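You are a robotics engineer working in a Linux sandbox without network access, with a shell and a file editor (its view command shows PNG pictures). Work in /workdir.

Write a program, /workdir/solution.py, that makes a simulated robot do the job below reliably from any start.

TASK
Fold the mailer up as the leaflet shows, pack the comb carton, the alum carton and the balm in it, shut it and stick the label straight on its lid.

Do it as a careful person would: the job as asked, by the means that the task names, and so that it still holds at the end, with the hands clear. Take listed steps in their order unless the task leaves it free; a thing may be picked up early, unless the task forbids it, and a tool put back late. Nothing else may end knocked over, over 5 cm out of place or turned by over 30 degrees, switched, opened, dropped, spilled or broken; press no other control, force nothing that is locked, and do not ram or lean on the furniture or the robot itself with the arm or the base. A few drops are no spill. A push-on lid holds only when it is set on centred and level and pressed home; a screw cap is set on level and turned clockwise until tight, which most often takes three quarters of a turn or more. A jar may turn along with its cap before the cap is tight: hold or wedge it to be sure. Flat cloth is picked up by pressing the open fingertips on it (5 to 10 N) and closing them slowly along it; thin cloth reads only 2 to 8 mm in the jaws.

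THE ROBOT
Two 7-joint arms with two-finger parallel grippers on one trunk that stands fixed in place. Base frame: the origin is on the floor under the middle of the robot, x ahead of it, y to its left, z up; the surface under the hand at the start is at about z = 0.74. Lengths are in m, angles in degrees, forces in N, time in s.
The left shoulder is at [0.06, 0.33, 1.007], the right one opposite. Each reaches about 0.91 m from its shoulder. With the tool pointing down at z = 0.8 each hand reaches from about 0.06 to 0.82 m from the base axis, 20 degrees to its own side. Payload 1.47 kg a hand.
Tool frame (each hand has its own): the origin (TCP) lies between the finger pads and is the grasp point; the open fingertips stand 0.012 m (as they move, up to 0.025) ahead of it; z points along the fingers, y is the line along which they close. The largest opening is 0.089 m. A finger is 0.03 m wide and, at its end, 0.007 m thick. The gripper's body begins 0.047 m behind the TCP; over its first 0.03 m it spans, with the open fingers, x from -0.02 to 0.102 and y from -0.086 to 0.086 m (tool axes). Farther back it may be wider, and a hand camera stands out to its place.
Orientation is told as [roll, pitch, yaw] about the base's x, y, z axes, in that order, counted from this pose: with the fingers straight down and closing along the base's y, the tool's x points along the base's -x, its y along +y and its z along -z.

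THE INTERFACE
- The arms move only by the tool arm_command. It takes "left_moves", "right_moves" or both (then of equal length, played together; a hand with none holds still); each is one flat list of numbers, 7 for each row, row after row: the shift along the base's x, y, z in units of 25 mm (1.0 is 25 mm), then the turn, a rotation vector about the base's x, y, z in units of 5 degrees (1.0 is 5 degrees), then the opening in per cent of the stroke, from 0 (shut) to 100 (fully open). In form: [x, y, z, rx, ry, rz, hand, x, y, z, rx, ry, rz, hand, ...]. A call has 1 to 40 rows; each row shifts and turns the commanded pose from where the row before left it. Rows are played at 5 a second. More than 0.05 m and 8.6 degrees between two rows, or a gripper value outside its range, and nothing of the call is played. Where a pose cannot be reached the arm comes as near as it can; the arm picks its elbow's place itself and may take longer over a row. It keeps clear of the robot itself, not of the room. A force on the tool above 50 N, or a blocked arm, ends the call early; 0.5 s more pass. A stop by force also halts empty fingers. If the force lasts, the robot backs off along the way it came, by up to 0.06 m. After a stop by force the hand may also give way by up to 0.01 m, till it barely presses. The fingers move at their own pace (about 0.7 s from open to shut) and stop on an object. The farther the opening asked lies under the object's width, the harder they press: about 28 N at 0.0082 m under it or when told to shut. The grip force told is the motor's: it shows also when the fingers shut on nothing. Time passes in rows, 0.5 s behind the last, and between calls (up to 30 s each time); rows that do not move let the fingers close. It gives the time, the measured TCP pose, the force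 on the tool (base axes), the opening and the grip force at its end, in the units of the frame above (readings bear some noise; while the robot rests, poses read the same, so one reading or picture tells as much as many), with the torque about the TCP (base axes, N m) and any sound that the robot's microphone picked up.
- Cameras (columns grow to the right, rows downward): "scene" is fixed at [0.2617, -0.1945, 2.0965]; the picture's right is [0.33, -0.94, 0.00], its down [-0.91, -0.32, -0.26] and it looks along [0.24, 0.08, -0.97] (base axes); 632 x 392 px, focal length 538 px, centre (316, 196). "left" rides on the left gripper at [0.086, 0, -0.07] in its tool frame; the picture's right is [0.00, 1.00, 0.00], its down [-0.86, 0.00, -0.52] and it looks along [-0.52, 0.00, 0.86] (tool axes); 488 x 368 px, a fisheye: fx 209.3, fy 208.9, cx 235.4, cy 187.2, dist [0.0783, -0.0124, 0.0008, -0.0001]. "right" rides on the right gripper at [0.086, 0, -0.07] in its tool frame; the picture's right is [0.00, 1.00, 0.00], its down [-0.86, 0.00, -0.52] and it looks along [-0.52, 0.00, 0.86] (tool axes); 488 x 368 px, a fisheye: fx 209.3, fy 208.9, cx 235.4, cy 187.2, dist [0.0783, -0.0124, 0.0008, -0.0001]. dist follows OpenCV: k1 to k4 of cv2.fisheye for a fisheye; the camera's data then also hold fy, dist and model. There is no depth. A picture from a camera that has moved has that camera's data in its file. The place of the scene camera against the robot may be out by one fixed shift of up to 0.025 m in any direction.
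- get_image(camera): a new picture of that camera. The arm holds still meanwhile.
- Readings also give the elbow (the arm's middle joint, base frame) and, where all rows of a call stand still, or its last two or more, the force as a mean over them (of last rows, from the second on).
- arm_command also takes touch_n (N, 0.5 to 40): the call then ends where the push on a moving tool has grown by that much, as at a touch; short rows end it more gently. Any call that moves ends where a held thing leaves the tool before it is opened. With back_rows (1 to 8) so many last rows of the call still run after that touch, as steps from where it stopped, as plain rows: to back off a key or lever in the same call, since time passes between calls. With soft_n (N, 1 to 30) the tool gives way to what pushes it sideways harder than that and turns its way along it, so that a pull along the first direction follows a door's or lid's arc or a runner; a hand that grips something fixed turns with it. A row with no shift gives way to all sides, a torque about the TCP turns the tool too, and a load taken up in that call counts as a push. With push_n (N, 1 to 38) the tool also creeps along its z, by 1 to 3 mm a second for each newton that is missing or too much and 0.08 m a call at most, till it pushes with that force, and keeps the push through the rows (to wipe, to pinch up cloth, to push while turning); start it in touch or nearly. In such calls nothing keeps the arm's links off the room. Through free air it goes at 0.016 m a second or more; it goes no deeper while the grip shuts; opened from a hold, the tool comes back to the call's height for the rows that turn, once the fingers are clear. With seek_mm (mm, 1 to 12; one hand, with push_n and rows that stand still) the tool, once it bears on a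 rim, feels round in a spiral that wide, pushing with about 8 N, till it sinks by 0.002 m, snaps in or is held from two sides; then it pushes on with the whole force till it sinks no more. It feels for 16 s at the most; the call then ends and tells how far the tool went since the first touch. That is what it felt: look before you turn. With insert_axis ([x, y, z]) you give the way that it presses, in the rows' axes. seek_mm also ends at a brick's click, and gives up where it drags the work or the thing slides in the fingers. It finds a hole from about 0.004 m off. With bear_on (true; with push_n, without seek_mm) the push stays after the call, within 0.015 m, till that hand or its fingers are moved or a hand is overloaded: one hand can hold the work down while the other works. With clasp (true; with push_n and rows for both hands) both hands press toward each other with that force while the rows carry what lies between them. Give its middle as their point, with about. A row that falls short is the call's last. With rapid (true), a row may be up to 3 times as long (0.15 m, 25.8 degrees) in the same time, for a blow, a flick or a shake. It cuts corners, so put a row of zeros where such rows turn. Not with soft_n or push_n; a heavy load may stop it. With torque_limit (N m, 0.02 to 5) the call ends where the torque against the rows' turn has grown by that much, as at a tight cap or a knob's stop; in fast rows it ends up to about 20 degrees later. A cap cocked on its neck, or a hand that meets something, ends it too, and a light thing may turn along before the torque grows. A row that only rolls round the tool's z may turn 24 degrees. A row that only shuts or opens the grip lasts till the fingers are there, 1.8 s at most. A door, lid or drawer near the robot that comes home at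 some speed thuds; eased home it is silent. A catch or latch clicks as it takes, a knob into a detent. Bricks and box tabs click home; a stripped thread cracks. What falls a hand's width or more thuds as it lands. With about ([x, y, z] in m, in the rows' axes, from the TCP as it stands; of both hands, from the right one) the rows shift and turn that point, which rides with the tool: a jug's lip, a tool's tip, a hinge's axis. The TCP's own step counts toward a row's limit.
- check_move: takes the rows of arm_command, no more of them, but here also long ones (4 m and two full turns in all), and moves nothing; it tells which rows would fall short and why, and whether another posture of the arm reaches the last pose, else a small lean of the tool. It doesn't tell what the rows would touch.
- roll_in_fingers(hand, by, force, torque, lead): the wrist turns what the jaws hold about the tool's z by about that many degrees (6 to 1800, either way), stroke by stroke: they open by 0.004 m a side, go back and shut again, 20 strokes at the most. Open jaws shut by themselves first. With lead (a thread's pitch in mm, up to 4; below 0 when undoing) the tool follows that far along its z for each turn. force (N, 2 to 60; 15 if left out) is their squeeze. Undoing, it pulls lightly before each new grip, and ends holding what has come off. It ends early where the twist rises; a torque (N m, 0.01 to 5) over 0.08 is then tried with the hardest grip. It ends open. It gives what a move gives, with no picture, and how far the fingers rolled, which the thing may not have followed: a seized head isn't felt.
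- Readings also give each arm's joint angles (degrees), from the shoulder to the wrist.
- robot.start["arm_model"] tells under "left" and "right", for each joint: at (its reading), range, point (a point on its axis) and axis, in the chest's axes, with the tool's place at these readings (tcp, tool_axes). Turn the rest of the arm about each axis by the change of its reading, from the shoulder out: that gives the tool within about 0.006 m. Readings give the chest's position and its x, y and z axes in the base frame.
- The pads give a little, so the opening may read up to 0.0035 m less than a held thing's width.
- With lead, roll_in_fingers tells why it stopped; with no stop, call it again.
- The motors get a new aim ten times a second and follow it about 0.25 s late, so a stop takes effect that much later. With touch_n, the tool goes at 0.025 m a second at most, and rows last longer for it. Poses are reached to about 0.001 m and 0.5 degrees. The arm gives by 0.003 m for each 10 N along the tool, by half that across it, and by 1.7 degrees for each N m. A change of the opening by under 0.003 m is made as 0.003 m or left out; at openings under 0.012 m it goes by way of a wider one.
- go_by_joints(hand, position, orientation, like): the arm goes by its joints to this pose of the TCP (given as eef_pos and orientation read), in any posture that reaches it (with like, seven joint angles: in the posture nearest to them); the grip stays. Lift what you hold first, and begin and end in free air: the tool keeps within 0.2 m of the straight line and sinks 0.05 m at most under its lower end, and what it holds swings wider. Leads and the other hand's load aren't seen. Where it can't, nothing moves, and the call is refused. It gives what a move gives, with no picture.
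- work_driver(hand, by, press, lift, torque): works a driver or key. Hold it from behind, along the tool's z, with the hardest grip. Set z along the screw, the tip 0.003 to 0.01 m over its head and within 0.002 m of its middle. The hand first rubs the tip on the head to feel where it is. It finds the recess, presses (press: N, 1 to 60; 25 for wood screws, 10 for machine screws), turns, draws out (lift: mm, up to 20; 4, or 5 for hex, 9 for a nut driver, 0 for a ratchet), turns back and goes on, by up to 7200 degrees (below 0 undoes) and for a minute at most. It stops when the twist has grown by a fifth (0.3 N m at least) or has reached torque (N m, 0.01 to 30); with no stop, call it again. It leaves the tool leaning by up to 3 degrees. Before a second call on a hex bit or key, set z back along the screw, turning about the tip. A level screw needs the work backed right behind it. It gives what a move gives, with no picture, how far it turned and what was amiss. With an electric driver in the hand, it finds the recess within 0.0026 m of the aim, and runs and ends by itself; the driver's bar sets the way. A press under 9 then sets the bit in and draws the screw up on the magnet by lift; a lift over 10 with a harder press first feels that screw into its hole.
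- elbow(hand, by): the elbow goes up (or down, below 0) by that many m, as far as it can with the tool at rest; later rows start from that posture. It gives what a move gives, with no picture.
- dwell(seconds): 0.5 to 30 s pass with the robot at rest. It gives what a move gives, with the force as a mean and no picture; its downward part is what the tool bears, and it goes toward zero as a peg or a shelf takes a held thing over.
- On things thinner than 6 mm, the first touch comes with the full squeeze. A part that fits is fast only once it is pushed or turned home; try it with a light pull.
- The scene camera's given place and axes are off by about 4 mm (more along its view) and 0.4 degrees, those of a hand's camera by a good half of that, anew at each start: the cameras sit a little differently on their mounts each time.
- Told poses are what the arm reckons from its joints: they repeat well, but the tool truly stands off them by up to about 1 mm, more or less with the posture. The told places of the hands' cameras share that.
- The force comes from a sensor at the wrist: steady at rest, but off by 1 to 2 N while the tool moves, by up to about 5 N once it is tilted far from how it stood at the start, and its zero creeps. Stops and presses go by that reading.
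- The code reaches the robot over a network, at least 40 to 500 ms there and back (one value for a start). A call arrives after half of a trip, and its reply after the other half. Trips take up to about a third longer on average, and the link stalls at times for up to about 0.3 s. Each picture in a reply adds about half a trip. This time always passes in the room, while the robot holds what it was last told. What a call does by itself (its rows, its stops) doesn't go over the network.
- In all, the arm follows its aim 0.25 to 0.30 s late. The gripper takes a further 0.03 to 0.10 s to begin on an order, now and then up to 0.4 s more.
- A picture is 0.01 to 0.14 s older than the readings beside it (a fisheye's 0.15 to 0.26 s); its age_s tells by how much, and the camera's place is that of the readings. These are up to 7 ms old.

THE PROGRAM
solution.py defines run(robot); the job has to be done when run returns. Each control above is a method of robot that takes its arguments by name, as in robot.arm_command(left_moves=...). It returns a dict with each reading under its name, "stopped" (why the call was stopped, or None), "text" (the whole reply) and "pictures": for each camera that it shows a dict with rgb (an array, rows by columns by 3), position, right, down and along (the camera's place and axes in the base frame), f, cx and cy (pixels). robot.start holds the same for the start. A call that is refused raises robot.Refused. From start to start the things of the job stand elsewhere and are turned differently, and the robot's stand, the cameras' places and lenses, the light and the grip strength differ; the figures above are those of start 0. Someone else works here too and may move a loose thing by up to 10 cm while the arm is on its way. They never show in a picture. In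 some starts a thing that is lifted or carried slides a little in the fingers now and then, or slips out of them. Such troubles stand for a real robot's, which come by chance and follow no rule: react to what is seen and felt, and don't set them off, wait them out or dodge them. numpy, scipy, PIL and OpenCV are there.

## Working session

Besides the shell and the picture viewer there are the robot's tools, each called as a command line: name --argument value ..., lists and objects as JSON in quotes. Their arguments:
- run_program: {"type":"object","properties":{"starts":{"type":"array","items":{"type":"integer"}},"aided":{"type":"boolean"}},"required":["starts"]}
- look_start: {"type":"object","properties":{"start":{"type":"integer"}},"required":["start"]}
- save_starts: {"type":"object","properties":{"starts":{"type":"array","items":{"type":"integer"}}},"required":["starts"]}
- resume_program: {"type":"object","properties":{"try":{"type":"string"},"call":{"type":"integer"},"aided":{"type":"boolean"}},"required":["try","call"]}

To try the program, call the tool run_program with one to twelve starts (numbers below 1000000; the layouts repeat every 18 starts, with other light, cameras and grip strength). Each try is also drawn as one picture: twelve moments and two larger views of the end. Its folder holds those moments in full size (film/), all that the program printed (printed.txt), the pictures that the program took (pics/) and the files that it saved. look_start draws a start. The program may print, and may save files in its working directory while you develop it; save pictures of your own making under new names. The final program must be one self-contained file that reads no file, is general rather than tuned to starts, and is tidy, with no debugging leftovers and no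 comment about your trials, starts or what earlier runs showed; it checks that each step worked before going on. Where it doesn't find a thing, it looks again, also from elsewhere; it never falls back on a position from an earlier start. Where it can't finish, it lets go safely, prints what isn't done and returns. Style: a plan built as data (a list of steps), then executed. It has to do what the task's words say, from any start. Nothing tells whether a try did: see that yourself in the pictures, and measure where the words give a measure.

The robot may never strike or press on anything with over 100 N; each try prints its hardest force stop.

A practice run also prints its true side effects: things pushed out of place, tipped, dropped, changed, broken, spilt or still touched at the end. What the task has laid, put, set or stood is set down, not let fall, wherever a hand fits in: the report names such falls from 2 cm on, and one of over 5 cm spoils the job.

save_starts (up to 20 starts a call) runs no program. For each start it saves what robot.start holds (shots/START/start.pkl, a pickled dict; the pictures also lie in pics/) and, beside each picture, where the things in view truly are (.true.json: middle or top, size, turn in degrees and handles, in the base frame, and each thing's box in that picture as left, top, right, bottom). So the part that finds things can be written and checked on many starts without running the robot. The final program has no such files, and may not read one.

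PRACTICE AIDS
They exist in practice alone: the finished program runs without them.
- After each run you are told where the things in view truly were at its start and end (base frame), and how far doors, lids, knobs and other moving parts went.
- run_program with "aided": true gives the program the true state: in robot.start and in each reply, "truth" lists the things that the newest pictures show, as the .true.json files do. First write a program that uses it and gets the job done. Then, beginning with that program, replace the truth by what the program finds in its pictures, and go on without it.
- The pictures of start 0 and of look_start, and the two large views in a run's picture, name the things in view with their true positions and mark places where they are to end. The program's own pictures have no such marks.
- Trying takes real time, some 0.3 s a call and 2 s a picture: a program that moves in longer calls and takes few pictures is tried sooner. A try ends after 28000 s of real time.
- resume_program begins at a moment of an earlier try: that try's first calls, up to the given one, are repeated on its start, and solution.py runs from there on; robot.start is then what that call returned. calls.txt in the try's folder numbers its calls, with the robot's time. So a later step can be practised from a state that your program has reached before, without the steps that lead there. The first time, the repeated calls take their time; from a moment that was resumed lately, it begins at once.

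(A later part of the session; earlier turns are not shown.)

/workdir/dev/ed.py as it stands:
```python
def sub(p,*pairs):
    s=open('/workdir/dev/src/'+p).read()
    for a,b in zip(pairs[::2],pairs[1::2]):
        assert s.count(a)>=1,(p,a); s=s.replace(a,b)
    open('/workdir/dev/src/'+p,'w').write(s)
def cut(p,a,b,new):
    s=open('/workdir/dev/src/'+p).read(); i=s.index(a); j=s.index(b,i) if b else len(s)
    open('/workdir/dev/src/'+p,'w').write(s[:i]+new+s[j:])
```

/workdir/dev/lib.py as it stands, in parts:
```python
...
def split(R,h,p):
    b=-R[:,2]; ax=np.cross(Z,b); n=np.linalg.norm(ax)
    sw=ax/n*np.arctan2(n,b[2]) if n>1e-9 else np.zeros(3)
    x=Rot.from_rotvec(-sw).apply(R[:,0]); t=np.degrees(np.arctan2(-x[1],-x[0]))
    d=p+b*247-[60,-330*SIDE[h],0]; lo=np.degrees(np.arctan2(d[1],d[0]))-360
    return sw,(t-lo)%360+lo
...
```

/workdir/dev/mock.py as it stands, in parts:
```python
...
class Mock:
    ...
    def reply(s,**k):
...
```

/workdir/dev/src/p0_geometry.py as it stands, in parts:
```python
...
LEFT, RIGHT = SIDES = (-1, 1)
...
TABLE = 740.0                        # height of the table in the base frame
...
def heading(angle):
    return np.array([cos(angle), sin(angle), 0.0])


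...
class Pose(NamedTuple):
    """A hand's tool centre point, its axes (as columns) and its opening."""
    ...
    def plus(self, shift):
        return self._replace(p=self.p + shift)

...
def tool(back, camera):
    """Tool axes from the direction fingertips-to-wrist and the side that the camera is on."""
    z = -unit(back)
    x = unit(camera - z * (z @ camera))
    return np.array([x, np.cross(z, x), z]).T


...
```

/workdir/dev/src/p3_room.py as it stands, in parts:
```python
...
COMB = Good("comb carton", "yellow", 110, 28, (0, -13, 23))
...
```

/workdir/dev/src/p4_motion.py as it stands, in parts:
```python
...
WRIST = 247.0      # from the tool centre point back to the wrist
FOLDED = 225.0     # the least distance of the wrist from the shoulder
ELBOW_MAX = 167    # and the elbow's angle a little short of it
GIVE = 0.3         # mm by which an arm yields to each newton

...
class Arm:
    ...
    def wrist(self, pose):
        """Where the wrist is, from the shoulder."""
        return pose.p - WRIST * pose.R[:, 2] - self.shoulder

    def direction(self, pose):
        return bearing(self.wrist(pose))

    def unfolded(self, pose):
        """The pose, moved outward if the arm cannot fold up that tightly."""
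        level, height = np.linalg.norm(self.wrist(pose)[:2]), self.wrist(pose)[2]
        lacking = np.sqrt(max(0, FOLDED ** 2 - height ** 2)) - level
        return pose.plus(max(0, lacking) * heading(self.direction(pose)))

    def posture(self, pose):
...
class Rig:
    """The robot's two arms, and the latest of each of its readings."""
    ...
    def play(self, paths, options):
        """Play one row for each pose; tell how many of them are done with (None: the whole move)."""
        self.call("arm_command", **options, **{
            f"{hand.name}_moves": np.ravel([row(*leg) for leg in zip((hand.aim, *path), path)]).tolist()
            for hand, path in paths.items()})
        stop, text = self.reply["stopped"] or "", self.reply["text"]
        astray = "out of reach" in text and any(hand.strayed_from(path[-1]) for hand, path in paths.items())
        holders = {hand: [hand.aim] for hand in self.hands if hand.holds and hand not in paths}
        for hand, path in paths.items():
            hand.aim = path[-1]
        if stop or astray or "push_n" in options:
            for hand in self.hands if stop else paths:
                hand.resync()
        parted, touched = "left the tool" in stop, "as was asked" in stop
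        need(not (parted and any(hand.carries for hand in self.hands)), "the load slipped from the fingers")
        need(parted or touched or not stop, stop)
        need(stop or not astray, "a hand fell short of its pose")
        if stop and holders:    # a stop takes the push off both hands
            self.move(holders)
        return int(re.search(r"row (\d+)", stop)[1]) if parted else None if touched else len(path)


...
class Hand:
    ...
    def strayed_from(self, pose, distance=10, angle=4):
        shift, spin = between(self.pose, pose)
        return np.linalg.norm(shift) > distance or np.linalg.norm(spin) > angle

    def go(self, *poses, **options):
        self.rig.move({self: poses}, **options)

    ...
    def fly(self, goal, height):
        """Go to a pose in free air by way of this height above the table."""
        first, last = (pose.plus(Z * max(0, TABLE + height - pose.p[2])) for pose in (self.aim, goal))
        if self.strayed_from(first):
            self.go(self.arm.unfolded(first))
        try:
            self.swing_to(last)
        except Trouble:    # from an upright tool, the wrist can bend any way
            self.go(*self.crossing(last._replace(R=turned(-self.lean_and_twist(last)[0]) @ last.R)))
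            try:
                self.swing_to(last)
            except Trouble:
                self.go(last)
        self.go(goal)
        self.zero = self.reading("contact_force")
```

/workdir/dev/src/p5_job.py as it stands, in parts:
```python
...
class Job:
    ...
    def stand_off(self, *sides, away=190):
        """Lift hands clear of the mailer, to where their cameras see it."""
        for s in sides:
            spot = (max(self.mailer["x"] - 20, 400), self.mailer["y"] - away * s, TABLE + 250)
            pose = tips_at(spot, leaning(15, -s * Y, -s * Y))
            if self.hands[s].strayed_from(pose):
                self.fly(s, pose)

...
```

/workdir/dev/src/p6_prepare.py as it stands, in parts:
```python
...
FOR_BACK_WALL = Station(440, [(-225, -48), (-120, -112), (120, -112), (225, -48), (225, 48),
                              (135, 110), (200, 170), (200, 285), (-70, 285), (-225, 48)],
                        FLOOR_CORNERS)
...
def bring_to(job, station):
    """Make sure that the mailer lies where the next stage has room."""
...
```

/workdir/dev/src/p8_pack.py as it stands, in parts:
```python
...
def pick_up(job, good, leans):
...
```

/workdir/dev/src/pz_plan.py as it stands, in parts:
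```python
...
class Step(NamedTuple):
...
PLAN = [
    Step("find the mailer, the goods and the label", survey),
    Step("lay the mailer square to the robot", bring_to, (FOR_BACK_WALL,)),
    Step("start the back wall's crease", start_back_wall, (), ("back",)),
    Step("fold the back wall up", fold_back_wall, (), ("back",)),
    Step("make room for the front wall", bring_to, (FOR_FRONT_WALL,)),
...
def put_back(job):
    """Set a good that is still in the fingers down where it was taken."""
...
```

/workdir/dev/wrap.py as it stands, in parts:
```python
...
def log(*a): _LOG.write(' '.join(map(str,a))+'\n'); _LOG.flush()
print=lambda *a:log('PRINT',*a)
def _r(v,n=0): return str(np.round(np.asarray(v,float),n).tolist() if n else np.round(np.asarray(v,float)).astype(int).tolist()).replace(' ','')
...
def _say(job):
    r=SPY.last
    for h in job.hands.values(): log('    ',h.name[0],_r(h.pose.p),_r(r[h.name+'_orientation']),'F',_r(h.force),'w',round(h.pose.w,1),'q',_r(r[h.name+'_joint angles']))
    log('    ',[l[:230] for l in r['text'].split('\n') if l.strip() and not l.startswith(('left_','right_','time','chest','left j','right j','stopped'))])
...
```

```bash
cd /workdir/runs; grep -h "out of reach" */log.txt */printed.txt 2>/dev/null | cut -c1-420 | sort | uniq | head -8; cd 072_start76; head -75 calls.txt | tail -42 | tr '\n' ';'; ls pics | grep png | head -50 | tr '\n' ' '
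```

```text
     ["right hand out of reach, approached as far as the arm can: row 1 (row 1: the arm can't take that pose from this posture; short by 0.0 m and 3.0 degrees)"]
     ["right hand out of reach, approached as far as the arm can: row 1 (row 1: the arm would meet the robot's body; short by 0.004 m and 0.0 degrees)"]
     ["right hand out of reach, approached as far as the arm can: row 1 (row 1: the arm would meet the robot's body; short by 0.023 m and 0.0 degrees)"]
     ["right hand out of reach, approached as far as the arm can: row 1 (row 1: the arm would meet the robot's body; short by 0.024 m and 0.0 degrees)"]
     ["right hand out of reach, approached as far as the arm can: row 1 (row 1: the arm would meet the robot's body; short by 0.026 m and 0.0 degrees)"]
     ["right hand out of reach, approached as far as the arm can: row 1 (row 1: the arm would meet the robot's body; short by 0.028 m and 0.0 degrees)"]
     ["right hand out of reach, approached as far as the arm can: row 1 (row 1: the arm would meet the robot's body; short by 0.03 m and 0.0 degrees)"]
     ["right hand out of reach, approached as far as the arm can: row 2 (row 2: the arm would meet the robot's body; short by 0.007 m and 0.0 degrees)"]
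34 56.4 s go_by_joints;35 57.3 s arm_command;36 58.5 s dwell;37 58.7 s get_image;38 59.1 s get_image;39 70.4 s go_by_joints;40 71.6 s arm_command;41 72.8 s dwell;42 73.0 s get_image;43 77.4 s arm_command;44 78.8 s arm_command;45 79.7 s arm_command;46 80.9 s arm_command;47 81.8 s arm_command;48 83.2 s arm_command;49 84.1 s arm_command;50 86.0 s arm_command;51 87.2 s arm_command;52 88.3 s arm_command;53 91.6 s arm_command;54 94.5 s go_by_joints;55 96.5 s arm_command;56 97.7 s dwell;57 97.9 s get_image;58 101.6 s arm_command;59 103.0 s arm_command;60 103.9 s arm_command;61 105.1 s arm_command;62 106.0 s arm_command;63 107.6 s arm_command;64 108.5 s arm_command;65 110.1 s arm_command;66 111.7 s arm_command;67 112.8 s arm_command;68 124.0 s arm_command;69 126.1 s go_by_joints;70 127.2 s arm_command;71 128.4 s dwell;72 128.6 s get_image;73 139.7 s arm_command;74 141.0 s arm_command;75 142.5 s arm_command;000_left.png 000_right.png 000_scene.png 008_left.png 009_right.png 014_left.png 019_left.png 024_left.png 031_right.png 036_right.png 041_right.png 046_left.png 047_right.png 052_left.png 071_left.png 089_left.png 101_left.png 102_right.png 109_left.png 110_right.png 120_left.png 121_right.png 124_left.png 125_right.png 129_left.png 130_right.png 135_left.png 136_right.png 149_left.png 150_right.png 164_left.png 165_right.png 178_left.png 179_right.png 189_left.png 190_right.png 199_left.png 200_right.png 209_left.png 210_right.png 219_left.png 220_right.png 223_left.png 224_right.png 228_left.png 229_right.png 237_left.png 238_right.png 260_left.png 261_right.png 
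```

View /workdir/runs/072_start76/film.png

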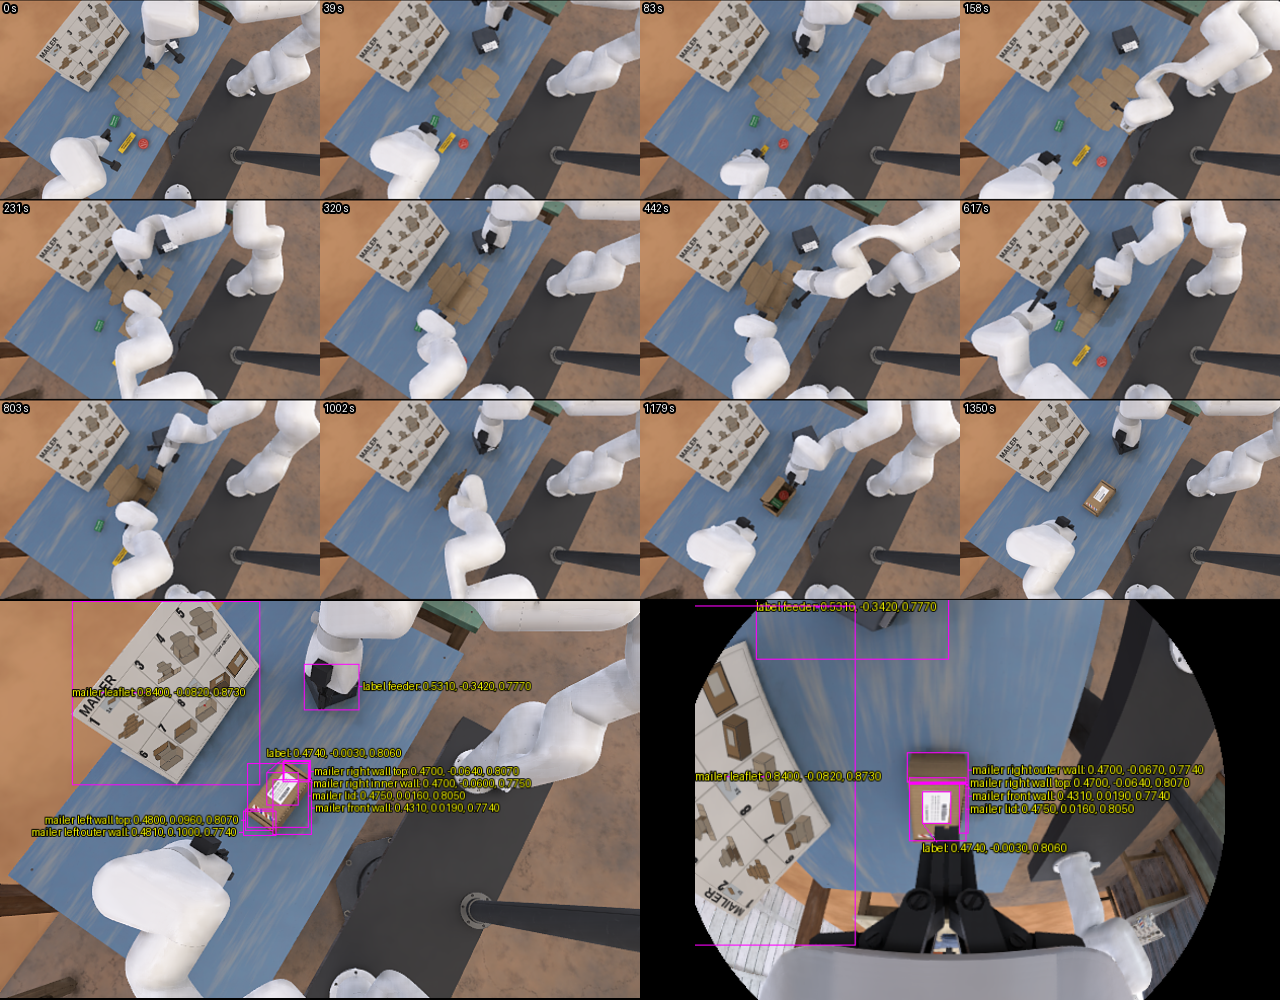

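```bash
cd /workdir/dev; cat > s/e.py <<'E'
from ed import *
sub('p4_motion.py', '''FOLDED = 225.0     # the least distance of the wrist from the shoulder
ELBOW_MAX = 167    # and the elbow's angle a little short of it
''', '''STRETCHED = 705.0  # the greatest distance of the wrist from the shoulder
FOLDED = 225.0     # the least one
ELBOW_MAX = 167    # and the elbow's angle a little short of it
''', '''    def unfolded(self, pose):
        """The pose, moved outward if the arm cannot fold up that tightly."""
        level, height = np.linalg.norm(self.wrist(pose)[:2]), self.wrist(pose)[2]
        lacking = np.sqrt(max(0, FOLDED ** 2 - height ** 2)) - level
        return pose.plus(max(0, lacking) * heading(self.direction(pose)))
''', '''    def within_reach(self, pose):
        """The pose, moved outward or inward if the arm cannot fold up or stretch that far."""
        level, height = np.linalg.norm(self.wrist(pose)[:2]), self.wrist(pose)[2]
        bounds = np.sqrt((np.square([FOLDED, STRETCHED]) - height ** 2).clip(0))
        return pose.plus((np.clip(level, *bounds) - level) * heading(self.direction(pose)))
''', '''        first, last = (pose.plus(Z * max(0, TABLE + height - pose.p[2])) for pose in (self.aim, goal))
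        if self.strayed_from(first):
            self.go(self.arm.unfolded(first))
''', '''        first, last = (self.arm.within_reach(pose.plus(Z * max(0, TABLE + height - pose.p[2])))
                       for pose in (self.aim, goal))
        if self.strayed_from(first):
            self.go(first)
''', '''        stop, text = self.reply["stopped"] or "", self.reply["text"]
        astray = "out of reach" in text and any(hand.strayed_from(path[-1]) for hand, path in paths.items())
''', '''        stop, short = self.reply["stopped"] or "", "out of reach" in self.reply["text"]
        astray = short and any(hand.strayed_from(path[-1]) for hand, path in paths.items())
''', '''        if stop or astray or "push_n" in options:
''', '''        if stop or short or "push_n" in options:
''')
E
PYTHONPATH=. python s/e.py; grep -n "unfolded" src/*.py mock.py
cat > s/e3.py <<'E'
def _probe(job):
    global VERB
    VERB=2
    if job.goods[COMB].origin[0] < 700:
        return bring_to(job, FOR_BACK_WALL)
    job.stand_off(*SIDES)
    hand=job.hands[LEFT]
    job.fly(LEFT, Pose(np.array([690,213,1054.]), tool(Z,heading(43)), 0))
    for x in (722,690,724,700,690):
        try: hand.go(Pose(np.array([x,213,1054.]), tool(Z,heading(43)), 0))
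        except Trouble as t: log('trouble',t)
        log(x,_r(hand.pose.p,1),_r(hand.aim.p,1),[l[:230] for l in job.rig.reply['text'].split('\n') if 'reach' in l])
    hand.go(*[Pose(np.array([x,213,1054.]), tool(Z,heading(43)), 0) for x in (724,690)])
    log('both',_r(hand.pose.p,1),_r(hand.aim.p,1),[l[:230] for l in job.rig.reply['text'].split('\n') if 'reach' in l])
    hand.go(Pose(np.array([680,213,1054.]), tool(Z,heading(43)), 0)); log(680,_r(hand.pose.p,1))
    job.stand_off(LEFT)
    job.mailer['back']=90
    pick_up(job, COMB, [0])
    _say(job)
    put_back(job)
    job.stand_off(LEFT)
    _say(job)
PLAN[1:]=[Step('probe',_probe)]
_play=Rig.play
def _play2(self,paths,options):
    try: return _play(self,paths,options)
    finally:
        if VERB>1: log('        ',[f.name for f in _tb.extract_stack()[-6:-2]],'w',round(self.hands[0].pose.w,1),'aim z',round(self.hands[0].aim.p[2],1),'z',round(self.hands[0].pose.p[2],1),_r(self.reply['left_orientation']))
Rig.play=_play2
E
./mk exp=s/e3.py tries=2
```

```text
(no output)
```

run_program --starts '[71,76]' --aided true

```text
start 71: the program ran to its end; ended at 88 s after 66 calls; force stops 0; side effects: none; picture: runs/075_start71/film.png
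truly, at the start (base frame, m): mailer middle [0.523, 0.006, 0.741], turned -84.0 degrees; comb carton middle [0.725, 0.213, 0.748], turned 43.0 degrees; mailer inside top [0.527, 0.006, 0.743], turned -84.0 degrees; alum carton middle [0.626, 0.296, 0.748], turned 26.0 degrees; balm middle [0.421, 0.208, 0.748], turned -79.0 degrees; label middle [0.533, -0.373, 0.815], turned -97.0 degrees; mailer left inner wall middle [0.505, 0.192, 0.741], turned to -0.0 degrees (shut 90.0, open 0.0); mailer left wall top middle [0.508, 0.157, 0.741], turned to -0.0 degrees (shut 90.0, open 0.0); mailer left front ear middle [0.44, 0.097, 0.741], turned to -0.0 degrees (shut 90.0, open 0.0); mailer left outer wall middle [0.512, 0.121, 0.741], turned to -0.0 degrees (shut 90.0, open 0.0); mailer right front ear middle [0.459, -0.1, 0.741], turned to -0.0 degrees (shut 90.0, open 0.0); mailer front wall middle [0.448, -0.002, 0.741], turned to 0.0 degrees (shut 90.0, open 0.0); mailer right outer wall middle [0.535, -0.11, 0.741], turned to -0.0 degrees (shut 90.0, open 0.0); mailer left back ear middle [0.587, 0.111, 0.741], turned to 0.0 degrees (shut 90.0, open 0.0); mailer right wall top middle [0.539, -0.145, 0.741], turned to -0.0 degrees (shut 90.0, open 0.0); mailer right inner wall middle [0.542, -0.18, 0.741], turned to -0.0 degrees (shut 90.0, open 0.0)
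truly, at the end (base frame, m): mailer middle [0.523, 0.006, 0.741], turned -84.0 degrees; comb carton middle [0.725, 0.213, 0.748], turned 43.0 degrees; mailer inside top [0.527, 0.006, 0.743], turned -84.0 degrees; alum carton middle [0.626, 0.296, 0.748], turned 26.0 degrees; balm middle [0.421, 0.208, 0.748], turned -79.0 degrees; label middle [0.533, -0.373, 0.815], turned -97.0 degrees; mailer left inner wall middle [0.505, 0.192, 0.741], turned to -0.0 degrees (shut 90.0, open 0.0); mailer right inner wall middle [0.542, -0.18, 0.741], turned to -0.0 degrees (shut 90.0, open 0.0); mailer left wall top middle [0.508, 0.157, 0.741], turned to -0.0 degrees (shut 90.0, open 0.0); mailer right wall top middle [0.539, -0.145, 0.741], turned to -0.0 degrees (shut 90.0, open 0.0); mailer right outer wall middle [0.535, -0.11, 0.741], turned to -0.0 degrees (shut 90.0, open 0.0); mailer left outer wall middle [0.512, 0.121, 0.741], turned to -0.0 degrees (shut 90.0, open 0.0); mailer right front ear middle [0.459, -0.1, 0.741], turned to -0.0 degrees (shut 90.0, open 0.0); mailer left front ear middle [0.44, 0.097, 0.741], turned to -0.0 degrees (shut 90.0, open 0.0); mailer left back ear middle [0.587, 0.111, 0.741], turned to 0.0 degrees (shut 90.0, open 0.0); mailer right back ear middle [0.607, -0.085, 0.741], turned to 0.0 degrees (shut 90.0, open 0.0)
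truly, parts that move: mailer left inner wall turns from 90 (shut) to 0 (open) degrees: -0 at the start, -0 to -0 on the way, -0 at the end; mailer left wall top turns from 90 (shut) to 0 (open) degrees: -0 at the start, -0 to -0 on the way, -0 at the end; mailer left front ear turns from 90 (shut) to 0 (open) degrees: -0 at the start, -0 to -0 on the way, -0 at the end; mailer left outer wall turns from 90 (shut) to 0 (open) degrees: -0 at the start, -0 to -0 on the way, -0 at the end; mailer right front ear turns from 90 (shut) to 0 (open) degrees: -0 at the start, -0 to -0 on the way, -0 at the end; mailer front wall turns from 90 (shut) to 0 (open) degrees: 0 at the start, 0 to 0 on the way, 0 at the end; mailer right outer wall turns from 90 (shut) to 0 (open) degrees: -0 at the start, -0 to -0 on the way, -0 at the end; mailer left back ear turns from 90 (shut) to 0 (open) degrees: 0 at the start, 0 to 0 on the way, 0 at the end

start 76: the program ran to its end; ended at 178 s after 109 calls; force stops 0; side effects: none; picture: runs/075_start76/film.png
truly, at the start (base frame, m): mailer middle [0.455, 0.027, 0.741], turned 172.0 degrees; comb carton middle [0.41, 0.239, 0.748], turned 85.0 degrees; mailer inside top [0.454, 0.023, 0.743], turned 172.0 degrees; alum carton middle [0.527, 0.183, 0.748], turned -76.0 degrees; balm middle [0.337, 0.201, 0.748], turned 48.0 degrees; label middle [0.482, -0.306, 0.815], turned -127.0 degrees; mailer lid middle [0.434, -0.122, 0.741], turned to -0.0 degrees (shut 90.0, open 0.0); mailer tuck flap middle [0.424, -0.192, 0.741], turned to -0.0 degrees (shut 90.0, open 0.0); mailer back wall middle [0.444, -0.048, 0.741], turned to -0.0 degrees (shut 90.0, open 0.0); mailer front wall middle [0.465,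 0.102, 0.741], turned to -0.0 degrees (shut 90.0, open 0.0); mailer left lid wing middle [0.529, -0.133, 0.741], turned to 0.0 degrees (shut 90.0, open 0.0); mailer right front ear middle [0.367, 0.114, 0.741], turned to -0.0 degrees (shut 90.0, open 0.0); mailer right lid wing middle [0.34, -0.107, 0.741], turned to 0.0 degrees (shut 90.0, open 0.0); mailer left back ear middle [0.542, -0.06, 0.741], turned to 0.0 degrees (shut 90.0, open 0.0); mailer right back ear middle [0.347, -0.033, 0.741], turned to 0.0 degrees (shut 90.0, open 0.0); mailer left front ear middle [0.563, 0.087, 0.741], turned to -0.0 degrees (shut 90.0, open 0.0)
truly, at the end (base frame, m): mailer middle [0.441, 0.0, 0.742], turned -90.0 degrees; comb carton middle [0.4, 0.306, 0.748], turned 85.0 degrees; mailer inside top [0.445, 0.0, 0.743], turned -90.0 degrees; alum carton middle [0.581, 0.244, 0.748], turned -76.0 degrees; balm middle [0.517, 0.316, 0.748], turned 48.0 degrees; label middle [0.482, -0.306, 0.815], turned -127.0 degrees; mailer right inner wall middle [0.441, -0.187, 0.742], turned to 0.0 degrees (shut 90.0, open 0.0); mailer right wall top middle [0.441, -0.152, 0.742], turned to -0.0 degrees (shut 90.0, open 0.0); mailer right outer wall middle [0.441, -0.116, 0.742], turned to 0.0 degrees (shut 90.0, open 0.0); mailer right front ear middle [0.367, -0.099, 0.742], turned to 0.0 degrees (shut 90.0, open 0.0); mailer right back ear middle [0.516, -0.099, 0.742], turned to 0.0 degrees (shut 90.0, open 0.0); label feeder middle [0.531, -0.342, 0.777], turned -127.0 degrees; mailer right lid wing middle [0.59, -0.096, 0.742], turned to 0.0 degrees (shut 90.0, open 0.0); mailer front wall middle [0.366, 0.0, 0.742], turned to 0.0 degrees (shut 90.0, open 0.0); mailer back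 wall middle [0.517, 0.0, 0.742], turned to -0.0 degrees (shut 90.0, open 0.0); mailer lid middle [0.592, 0.0, 0.742], turned to 0.0 degrees (shut 90.0, open 0.0)
truly, parts that move: mailer lid turns from 90 (shut) to 0 (open) degrees: -0 at the start, -0 to -0 on the way, 0 at the end; mailer tuck flap turns from 90 (shut) to 0 (open) degrees: -0 at the start, -0 to -0 on the way, 0 at the end; mailer back wall turns from 90 (shut) to 0 (open) degrees: -0 at the start, -0 to -0 on the way, -0 at the end; mailer front wall turns from 90 (shut) to 0 (open) degrees: -0 at the start, -0 to -0 on the way, 0 at the end; mailer left lid wing turns from 90 (shut) to 0 (open) degrees: 0 at the start, 0 to 0 on the way, 0 at the end; mailer right front ear turns from 90 (shut) to 0 (open) degrees: -0 at the start, -0 to -0 on the way, 0 at the end; mailer right lid wing turns from 90 (shut) to 0 (open) degrees: 0 at the start, 0 to 0 on the way, 0 at the end; mailer left back ear turns from 90 (shut) to 0 (open) degrees: 0 at the start, 0 to 0 on the way, 0 at the end
```

```bash
cd /workdir/runs; grep -v "^         \[" 075_start71/log.txt | cut -c1-300; echo; cat 075_start76/log.txt | sed 's/ r\[.*F\[[-0-9,]*\]//' | paste -sd' ' | sed 's/     \([0-9]\+ l\)/\n\1/g; s/  */ /g' | cut -c1-230 | head -60; sed -n '75,95p' 072_start76/calls.txt | tr '\n' ';'
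```

```text
  found label [-1,1,0]
  38 <0 survey @0 [523,6,-84] err [-0.2,-0.0,-0.3]
  mounts [0.1,0.51,-0.46,-0.16,0.23,-0.06] [-1.77,-0.52,2.48,-0.04,-0.04,0.11] stations [440,0] [490,0] [465,0]
    40 l[-190.8,186.5,289.5]F[0,0,0] r[180.5,-37.0,250.2]F[0,0,0]  
    41 l[-188.5,201.5,288.8]F[0,-1,-1] r[180.3,-37.0,250.2]F[0,-1,0]  
  NEED 41 a hand fell short of its pose < go:744 move:676 _play2:2067 play:694
     l [705,213,1053] [0,0,-137] F [-1,0,-1] w 0.0 q [10,53,1,24,-1,104,54]
     r [504,-183,1014] [0,-15,90] F [0,0,0] w 0.0 q [11,-5,1,116,16,66,96]
     ['left hand out of reach, approached as far as the arm can: row 1 (row 1: the arm is stretched; short by 0.017 m and 0.0 degrees)']
trouble a hand fell short of its pose
722 [704.6,213.4,1053.2] [704.6,213.4,1053.2] ['left hand out of reach, approached as far as the arm can: row 1 (row 1: the arm is stretched; short by 0.017 m and 0.0 degrees)']
    42 l[-189.4,186.6,290.5]F[0,0,0] r[180.5,-37.0,250.3]F[0,0,0]  
690 [689.8,213.0,1054.9] [690.0,213.0,1054.0] []
    43 l[-188.4,200.6,288.8]F[0,-1,-1] r[180.3,-36.9,250.1]F[0,0,0]  
  NEED 43 a hand fell short of its pose < go:744 move:676 _play2:2067 play:694
     l [704,213,1053] [0,0,-137] F [-1,0,-1] w 0.0 q [10,53,0,24,0,104,53]
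     r [504,-183,1014] [0,-15,90] F [0,0,0] w 0.0 q [11,-5,1,116,16,66,96]
     ['left hand out of reach, approached as far as the arm can: row 1 (row 1: the arm is stretched; short by 0.02 m and 0.0 degrees)']
trouble a hand fell short of its pose
724 [703.8,213.4,1053.2] [703.8,213.4,1053.2] ['left hand out of reach, approached as far as the arm can: row 1 (row 1: the arm is stretched; short by 0.02 m and 0.0 degrees)']
    44 l[-188.8,197.0,290.0]F[0,0,-1] r[180.4,-37.0,250.2]F[0,0,0]  
700 [700.1,213.3,1054.4] [700.0,213.0,1054.0] []
    45 l[-189.8,186.4,289.8]F[0,0,0] r[180.6,-36.9,250.3]F[0,0,0]  
690 [689.5,213.3,1054.2] [690.0,213.0,1054.0] []
    46 l[-187.9,200.4,289.9]F[0,0,-1] r[180.3,-37.0,250.1]F[0,0,0]  
  NEED 46 a hand fell short of its pose < go:744 move:676 _play2:2067 play:694
     l [704,213,1054] [0,0,-137] F [0,0,-1] w 0.0 q [10,52,0,25,0,103,53]
     r [504,-183,1014] [0,-15,90] F [0,0,0] w 0.0 q [11,-4,1,116,16,66,96]
     ['left hand out of reach, approached as far as the arm can: row 1 (row 1: the arm is stretched; short by 0.02 m and 0.0 degrees)']
PRINT Trying to probe: a hand fell short of its pose.
    47 l[-192.1,187.1,290.8]F[0,0,0] r[180.5,-37.0,250.3]F[1,0,0]  
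    49 l[-191.8,-0.7,250.0]F[0,0,0] r[180.5,-36.9,250.2]F[0,0,0]  
    54 l[-188.7,186.2,289.9]F[0,-1,0] r[180.5,-37.1,250.2]F[1,0,0]  
    55 l[-187.4,202.3,288.9]F[1,0,-2] r[180.5,-36.8,250.1]F[1,0,0]  
  NEED 55 a hand fell short of its pose < go:744 move:676 _play2:2067 play:694
     l [706,213,1053] [0,0,-137] F [0,-1,-2] w 0.0 q [10,54,0,22,0,104,53]
     r [504,-184,1014] [0,-15,90] F [0,-1,0] w 0.0 q [11,-5,1,116,16,66,96]
     ['left hand out of reach, approached as far as the arm can: row 1 (row 1: the arm is stretched; short by 0.017 m and 0.0 degrees)']
trouble a hand fell short of its pose
722 [705.6,212.6,1053.3] [705.6,212.6,1053.3] ['left hand out of reach, approached as far as the arm can: row 1 (row 1: the arm is stretched; short by 0.017 m and 0.0 degrees)']
    56 l[-190.1,186.0,289.7]F[0,0,0] r[180.5,-37.0,250.2]F[0,0,0]  
690 [689.3,213.6,1054.1] [690.0,213.0,1054.0] []
    57 l[-188.5,200.8,289.0]F[0,1,0] r[180.8,-36.7,249.4]F[0,0,0]  
  NEED 57 a hand fell short of its pose < go:744 move:676 _play2:2067 play:694
     l [704,214,1053] [0,0,-137] F [1,0,0] w 0.0 q [10,55,-1,19,1,106,53]
     r [504,-184,1013] [0,-15,90] F [0,0,0] w 0.0 q [11,-4,1,116,16,66,95]
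     ['left hand out of reach, approached as far as the arm can: row 1 (row 1: the arm is stretched; short by 0.02 m and 0.0 degrees)']
trouble a hand fell short of its pose
724 [704.0,213.6,1053.4] [704.0,213.6,1053.4] ['left hand out of reach, approached as far as the arm can: row 1 (row 1: the arm is stretched; short by 0.02 m and 0.0 degrees)']
    58 l[-188.0,196.5,290.5]F[0,0,0] r[181.0,-36.7,249.6]F[0,0,0]  
700 [699.8,212.6,1054.9] [700.0,213.0,1054.0] []
    59 l[-188.9,185.9,289.6]F[0,1,0] r[180.9,-36.6,249.6]F[0,0,0]  
690 [689.2,212.5,1054.0] [690.0,213.0,1054.0] []
    60 l[-187.4,200.2,290.3]F[0,1,0] r[180.8,-36.6,249.5]F[0,0,0]  
  NEED 60 a hand fell short of its pose < go:744 move:676 _play2:2067 play:694
     l [704,212,1055] [0,0,-137] F [1,0,0] w 0.0 q [10,52,0,25,0,103,54]
     r [504,-184,1013] [0,-15,90] F [0,0,0] w 0.0 q [11,-4,1,116,16,66,96]
     ['left hand out of reach, approached as far as the arm can: row 1 (row 1: the arm is stretched; short by 0.02 m and 0.0 degrees)']
PRINT Trying to probe: a hand fell short of its pose.
    61 l[-191.5,187.0,288.7]F[0,1,0] r[181.0,-36.4,249.6]F[0,0,0]  
    63 l[-191.4,-0.4,250.6]F[0,0,0] r[181.2,-36.7,249.8]F[0,0,0]  
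  66 <1 _probe @38 [523,6,-84] err [-0.1,-0.0,-0.3]
FAILED 1 probe
wall 05:19 05:21 cpu 15

 found label [0,1,1] 38 <0 survey @0 [454,28,172] err [-1.0,0.7,0.3] mounts [-2.17,2.52,-0.36,0.0,-0.24,0.12] [1.91,0.31,-2.15,0.19,-0.38,0.14] stations [440,0] [480,0] [465,10] found comb [-2,0,1] found alum [-2,2,-1] found balm 
40 l[73.8,-203.7,70.3]F[0,0,1] ['pick_up', 'fly', 'fly', 'go'] w 45.5 aim z 832.9 z 833.3 [0,-10,-94] found comb [-1,1,0] found alum [-4,6,-1] found balm [-3,2,0]
43 l[72.8,-204.4,23.0]F[0,-1,0] ['g', 'set_aside', 'pick_up', 'go'] w 45.5 aim z 785.9 z 786.0 [0,-10,-95]
44 l[72.9,-204.6,7.9]F[0,0,0] {'touch_n': 10} ['g', 'set_aside', 'pick_up', 'go'] w 45.5 aim z 770.9 z 770.9 [0,-10,-95]
45 l[73.1,-204.5,8.0]F[0,0,0] ['g', 'set_aside', 'pick_up', 'go'] w 29.6 aim z 771.9 z 772.4 [0,-10,-95]
46 l[73.1,-204.5,7.9]F[0,0,0] ['set_aside', 'pick_up', 'grip', 'go'] w 27.5 aim z 771.9 z 772.4 [0,-10,-95]
47 l[73.3,-204.2,42.2]F[0,0,0] ['set_aside', 'pick_up', 'shift', 'go'] w 27.5 aim z 805.9 z 806.7 [0,-10,-95]
48 l[91.2,-268.6,41.7]F[0,0,-1] ['g', 'set_aside', 'shift', 'go'] w 27.5 aim z 805.9 z 806.2 [0,-10,-95]
49 l[90.7,-268.8,26.7]F[0,0,-1] ['g', 'set_aside', 'set_down', 'go'] w 27.5 aim z 790.9 z 791.2 [0,-10,-95]
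50 l[90.8,-268.9,8.0]F[0,0,2] {'touch_n': 8} ['g', 'set_aside', 'set_down', 'go'] w 27.5 aim z 770.9 z 772.5 [0,-10,-95]
51 l[90.6,-269.1,7.2]F[0,0,0] ['set_aside', 'set_down', 'grip', 'go'] w 34.8 aim z 770.9 z 771.3 [0,-10,-95]
52 l[90.7,-268.4,77.3]F[0,0,0] ['g', 'set_aside', 'shift', 'go'] w 34.8 aim z 840.9 z 841.4 [0,-10,-95] aside comb carton [400,306]
53 l[91.5,-268.6,126.6]F[0,0,0] ['pick_up', 'fly', 'fly', 'go'] w 34.8 aim z 890.0 z 890.7 [0,-10,-95]
55 l[-46.9,-168.5,70.2]F[0,0,0] ['pick_up', 'fly', 'fly', 'go'] w 53.6 aim z 831.7 z 832.0 [0,-10,-77] found comb None found alum [-1,3,0] found balm [1,0,0]
58 l[-51.5,-165.9,23.6]F[0,0,0] ['g', 'set_aside', 'pick_up', 'go'] w 53.6 aim z 784.7 z 785.4 [0,-10,-76]
59 l[-51.3,-165.9,7.7]F[0,0,0] {'touch_n': 10} ['g', 'set_aside', 'pick_up', 'go'] w 53.6 aim z 769.7 z 769.5 [0,-10,-76]
60 l[-51.5,-165.6,6.8]F[1,1,0] ['g', 'set_aside', 'pick_up', 'go'] w 37.7 aim z 770.7 z 770.7 [0,-10,-76]
61 l[-51.5,-165.6,6.8]F[0,0,0] ['set_aside', 'pick_up', 'grip', 'go'] w 36.0 aim z 770.7 z 770.8 [0,-10,-76]
62 l[-50.9,-165.5,40.8]F[0,1,-1] ['set_aside', 'pick_up', 'shift', 'go'] w 36.0 aim z 804.7 z 804.8 [0,-10,-76]
63 l[-97.0,-232.9,40.6]F[0,1,-1] ['g', 'set_aside', 'shift', 'go'] w 36.0 aim z 804.7 z 804.6 [0,-10,-76]
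64 l[-96.8,-232.8,25.5]F[0,0,-1] ['g', 'set_aside', 'set_down', 'go'] w 36.0 aim z 789.7 z 789.5 [0,-10,-76]
65 l[-96.5,-232.8,6.6]F[1,0,2] {'touch_n': 8} ['g', 'set_aside', 'set_down', 'go'] w 36.0 aim z 769.7 z 770.6 [0,-10,-76]
66 l[-96.6,-233.0,6.4]F[0,0,0] ['set_aside', 'set_down', 'grip', 'go'] w 43.2 aim z 769.7 z 769.7 [0,-10,-76]
67 l[-96.2,-232.4,75.7]F[1,1,-1] ['g', 'set_aside', 'shift', 'go'] w 43.2 aim z 839.7 z 839.0 [0,-10,-76] aside alum carton [580,246]
68 l[-96.2,-232.7,126.0]F[0,0,-1] ['pick_up', 'fly', 'fly', 'go'] w 43.2 aim z 890.0 z 889.3 [0,-10,-76]
70 l[137.7,-157.2,70.2]F[0,0,0] ['pick_up', 'fly', 'fly', 'go'] w 71.3 aim z 828.0 z 828.2 [0,-10,-90] found comb None found alum None found balm [-1,2,0]
73 l[140.4,-159.1,23.2]F[0,0,0] ['g', 'set_aside', 'pick_up', 'go'] w 71.3 aim z 781.0 z 781.1 [0,-10,-90]
74 l[140.0,-158.9,8.4]F[0,0,0] {'touch_n': 10} ['g', 'set_aside', 'pick_up', 'go'] w 71.3 aim z 766.0 z 766.3 [0,-10,-90]
75 l[140.1,-158.6,5.9]F[0,0,0] ['g', 'set_aside', 'pick_up', 'go'] w 55.1 aim z 767.0 z 767.5 [0,-10,-90]
76 l[139.7,-157.7,5.5]F[0,0,0] ['set_aside', 'pick_up', 'grip', 'go'] w 52.5 aim z 767.0 z 767.5 [0,-10,-90]
77 l[139.7,-157.6,39.5]F[1,0,0] ['set_aside', 'pick_up', 'shift', 'go'] w 52.5 aim z 801.0 z 801.5 [0,-10,-90]
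78 l[-23.4,-296.2,39.7]F[0,0,0] ['g', 'set_aside', 'shift', 'go'] w 52.5 aim z 801.0 z 801.7 [0,-10,-90]
79 l[-23.1,-296.0,23.8]F[0,0,-1] ['g', 'set_aside', 'set_down', 'go'] w 52.5 aim z 786.0 z 785.8 [0,-10,-90]
80 l[-23.4,-296.5,5.5]F[0,0,2] {'touch_n': 8} ['g', 'set_aside', 'set_down', 'go'] w 52.5 aim z 766.0 z 767.5 [0,-10,-90]
81 l[-23.2,-296.5,5.7]F[0,0,0] ['set_aside', 'set_down', 'grip', 'go'] w 59.2 aim z 766.0 z 766.5 [0,-10,-90]
82 l[-22.8,-296.2,75.8]F[0,0,0] ['g', 'set_aside', 'shift', 'go'] w 59.2 aim z 836.0 z 836.6 [0,-10,-90] aside balm [516,318]
83 l[-22.7,-296.6,130.0]F[0,0,0] ['stand_off', 'fly', 'fly', 'go'] w 59.2 aim z 890.0 z 890.8 [0,-10,-90]
85 l[58.4,-289.3,250.3]F[0,0,0] ['stand_off', 'fly', 'fly', 'go'] w 0.0 aim z 1013.5 z 1013.8 [0,-15,-90]
87 l[58.5,-289.4,250.1]F[0,0,-1] ['steer', 'fly', 'fly', 'go'] w 0.0 aim z 1013.5 z 1013.6 [0,-15,-90]
91 l[59.1,-289.2,250.2]F[0,0,0] ['bring_to', 'g', 'steer', 'go'] w 0.0 aim z 1013.5 z 1013.7 [0,-15,-90]
92 l[59.1,-289.2,250.1]F[0,0,0] ['steer', 'bear', 'shift', 'go'] w 0.0 aim z 1013.5 z 1013.6 [0,-15,-90]
93 l[59.1,-289.1,250.2]F[0,0,0] ['steer', 'bear', 'shift', 'go'] w 0.0 aim z 1013.5 z 1013.7 [0,-15,-90]
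94 l[59.1,-289.2,250.2]F[0,0,0] ['bring_to', 'g', 'steer', 'go'] w 0.0 aim z 1013.5 z 1013.7 [0,-15,-90]
95 l[59.1,-289.1,250.2]F[0,1,-1] ['steer', 'bear', 'shift', 'go'] w 0.0 aim z 1013.5 z 1013.7 [0,-15,-90]
96 l[59.2,-289.1,250.2]F[0,0,0] ['steer', 'bear', 'shift', 'go'] w 0.0 aim z 1013.5 z 1013.7 [0,-15,-90]
97 l[59.2,-289.2,250.2]F[0,0,0] {'touch_n': 24} ['bring_to', 'g', 'steer', 'go'] w 0.0 aim z 1013.5 z 1013.7 [0,-15,-90] 100 steered [184.4,1.0,0.3] R[1,-2,4] [452,-3,-94] err [-0.8,0.3,-0.0]
101 l[-323.0,-40.5,250.2]F[0,0,0] {'touch_n': 24} ['bring_to', 'g', 'steer', 'go'] w 0.0 aim z 1013.5 z 1013.7 [0,-15,-90] 104 steered [184.3,0.7,0.3] R[1,0,3] [441,0,-90] err [-0.2,-0.3,0.1]
105 l[-322.7,-5.4,250.2]F[0,0,0] ['steer', 'let_go', 'grip', 'go'] w 0.0 aim z 1013.5 z 1013.7 [0,-15,-90]
106 l[-322.6,-5.4,250.2]F[0,0,0] ['let_go', 'withdraw', 'shift', 'go'] w 0.0 aim z 1013.5 z 1013.7 [0,-15,-90] steer 1 -1 to [440,0,270] via [467,-6,221] got [441,0,-90] found comb [-1,0,0] found alum [-3,3,2] found balm [-2,1,0] 
75 142.5 s arm_command;76 143.8 s arm_command;77 145.1 s arm_command;78 146.2 s arm_command;79 148.2 s go_by_joints;80 149.1 s arm_command;81 150.3 s dwell;82 150.5 s get_image;83 150.8 s get_image;84 153.9 s go_by_joints;85 155.7 s arm_command;86 158.0 s go_by_joints;87 159.2 s arm_command;88 160.4 s dwell;89 160.6 s get_image;90 160.9 s get_image;91 162.6 s arm_command;92 163.5 s arm_command;93 164.5 s arm_command;94 165.4 s arm_command;95 166.8 s arm_command;
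```

```bash
cd /workdir/runs/072_start69; ls pics | grep png | sort -n | tail -22 | tr '\n' ' '; echo; tail -105 calls.txt | awk '{printf "%s %s %s;", $1,$2,substr($4,1,5)}'; python - <<'E'
import glob,cv2,numpy as np
F=sorted(glob.glob('pics/*left.png'),key=lambda p:int(p.split('/')[-1].split('_')[0]))[-6:]
print(F)
I=[cv2.resize(cv2.imread(f)[60:330,110:380],None,fx=2,fy=2,interpolation=cv2.INTER_CUBIC) for f in F]
cv2.imwrite('/tmp/a.png',np.vstack([np.hstack(I[:3]),np.hstack(I[3:])]))
E
sed -n '/^def find_label/,/^def /p' /workdir/dev/src/p3_room.py
```

```text
701_right.png 717_left.png 718_right.png 726_left.png 727_right.png 731_left.png 732_right.png 750_left.png 751_right.png 758_left.png 759_right.png 763_left.png 764_right.png 786_left.png 787_right.png 791_right.png 804_left.png 805_right.png 829_left.png 830_right.png 864_left.png 865_right.png 
703 1184.5 get_i;704 1184.8 get_i;705 1188.2 go_by;706 1189.6 arm_c;707 1190.8 dwell;708 1191.1 get_i;709 1191.6 get_i;710 1196.0 arm_c;711 1201.7 arm_c;712 1205.7 arm_c;713 1207.5 arm_c;714 1209.1 arm_c;715 1210.5 arm_c;716 1211.5 arm_c;717 1212.5 arm_c;718 1213.4 arm_c;719 1214.4 arm_c;720 1215.6 arm_c;721 1216.8 arm_c;722 1218.8 go_by;723 1219.9 arm_c;724 1220.8 arm_c;725 1222.1 arm_c;726 1223.3 arm_c;727 1225.0 go_by;728 1226.0 arm_c;729 1227.3 dwell;730 1227.5 get_i;731 1228.0 get_i;732 1234.5 go_by;733 1235.5 arm_c;734 1236.8 dwell;735 1237.1 get_i;736 1246.2 go_by;737 1247.8 arm_c;738 1250.5 arm_c;739 1252.1 arm_c;740 1253.3 arm_c;741 1255.3 arm_c;742 1257.3 arm_c;743 1263.1 arm_c;744 1269.3 go_by;745 1270.4 arm_c;746 1271.7 dwell;747 1271.9 get_i;748 1272.3 get_i;749 1273.9 arm_c;750 1275.5 arm_c;751 1276.9 arm_c;752 1278.0 arm_c;753 1279.0 arm_c;754 1280.0 arm_c;755 1281.0 arm_c;756 1282.7 arm_c;757 1285.4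 arm_c;758 1286.5 arm_c;759 1288.7 arm_c;760 1289.7 arm_c;761 1290.7 arm_c;762 1292.1 arm_c;763 1295.1 arm_c;764 1296.5 arm_c;765 1297.7 arm_c;766 1300.9 go_by;767 1302.5 arm_c;768 1303.6 arm_c;769 1309.2 go_by;770 1310.2 arm_c;771 1311.5 dwell;772 1311.8 get_i;773 1312.2 get_i;774 1319.3 go_by;775 1320.3 arm_c;776 1322.2 arm_c;777 1323.2 arm_c;778 1324.2 arm_c;779 1325.2 arm_c;780 1326.4 arm_c;781 1328.0 arm_c;782 1329.0 arm_c;783 1329.9 arm_c;784 1331.1 arm_c;785 1332.7 arm_c;786 1333.7 arm_c;787 1334.7 arm_c;788 1335.8 arm_c;789 1337.0 arm_c;790 1338.5 arm_c;791 1339.5 arm_c;792 1340.6 arm_c;793 1341.6 arm_c;794 1342.5 arm_c;795 1343.7 arm_c;796 1346.3 arm_c;797 1347.3 arm_c;798 1348.3 arm_c;799 1349.3 arm_c;800 1350.4 arm_c;801 1351.5 arm_c;802 1352.7 arm_c;803 1358.2 go_by;804 1359.2 arm_c;805 1360.4 dwell;806 1360.8 get_i;807 1361.2 get_i;['pics/758_left.png', 'pics/763_left.png', 'pics/786_left.png', 'pics/804_left.png', 'pics/829_left.png', 'pics/864_left.png']
def find_label(views, near, radius, turn, z):
    """The frame of a level label, x along its length, if it is seen near this frame."""
    state = dict(x=near.origin[0], y=near.origin[1], yaw=near.yaw, z=z)
    state = search(LABEL, state, views, radius, turn, 6 if radius > 50 else 3, "white")
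    state = fit(LABEL, state, views, dict(x=8, y=8, yaw=15), image="white")
    if agreement(LABEL, state, views, "white")[0] < 40:
        return None
    return Frame(state["x"], state["y"], state["yaw"])


def find_feeder(views, x, y, radius):
```

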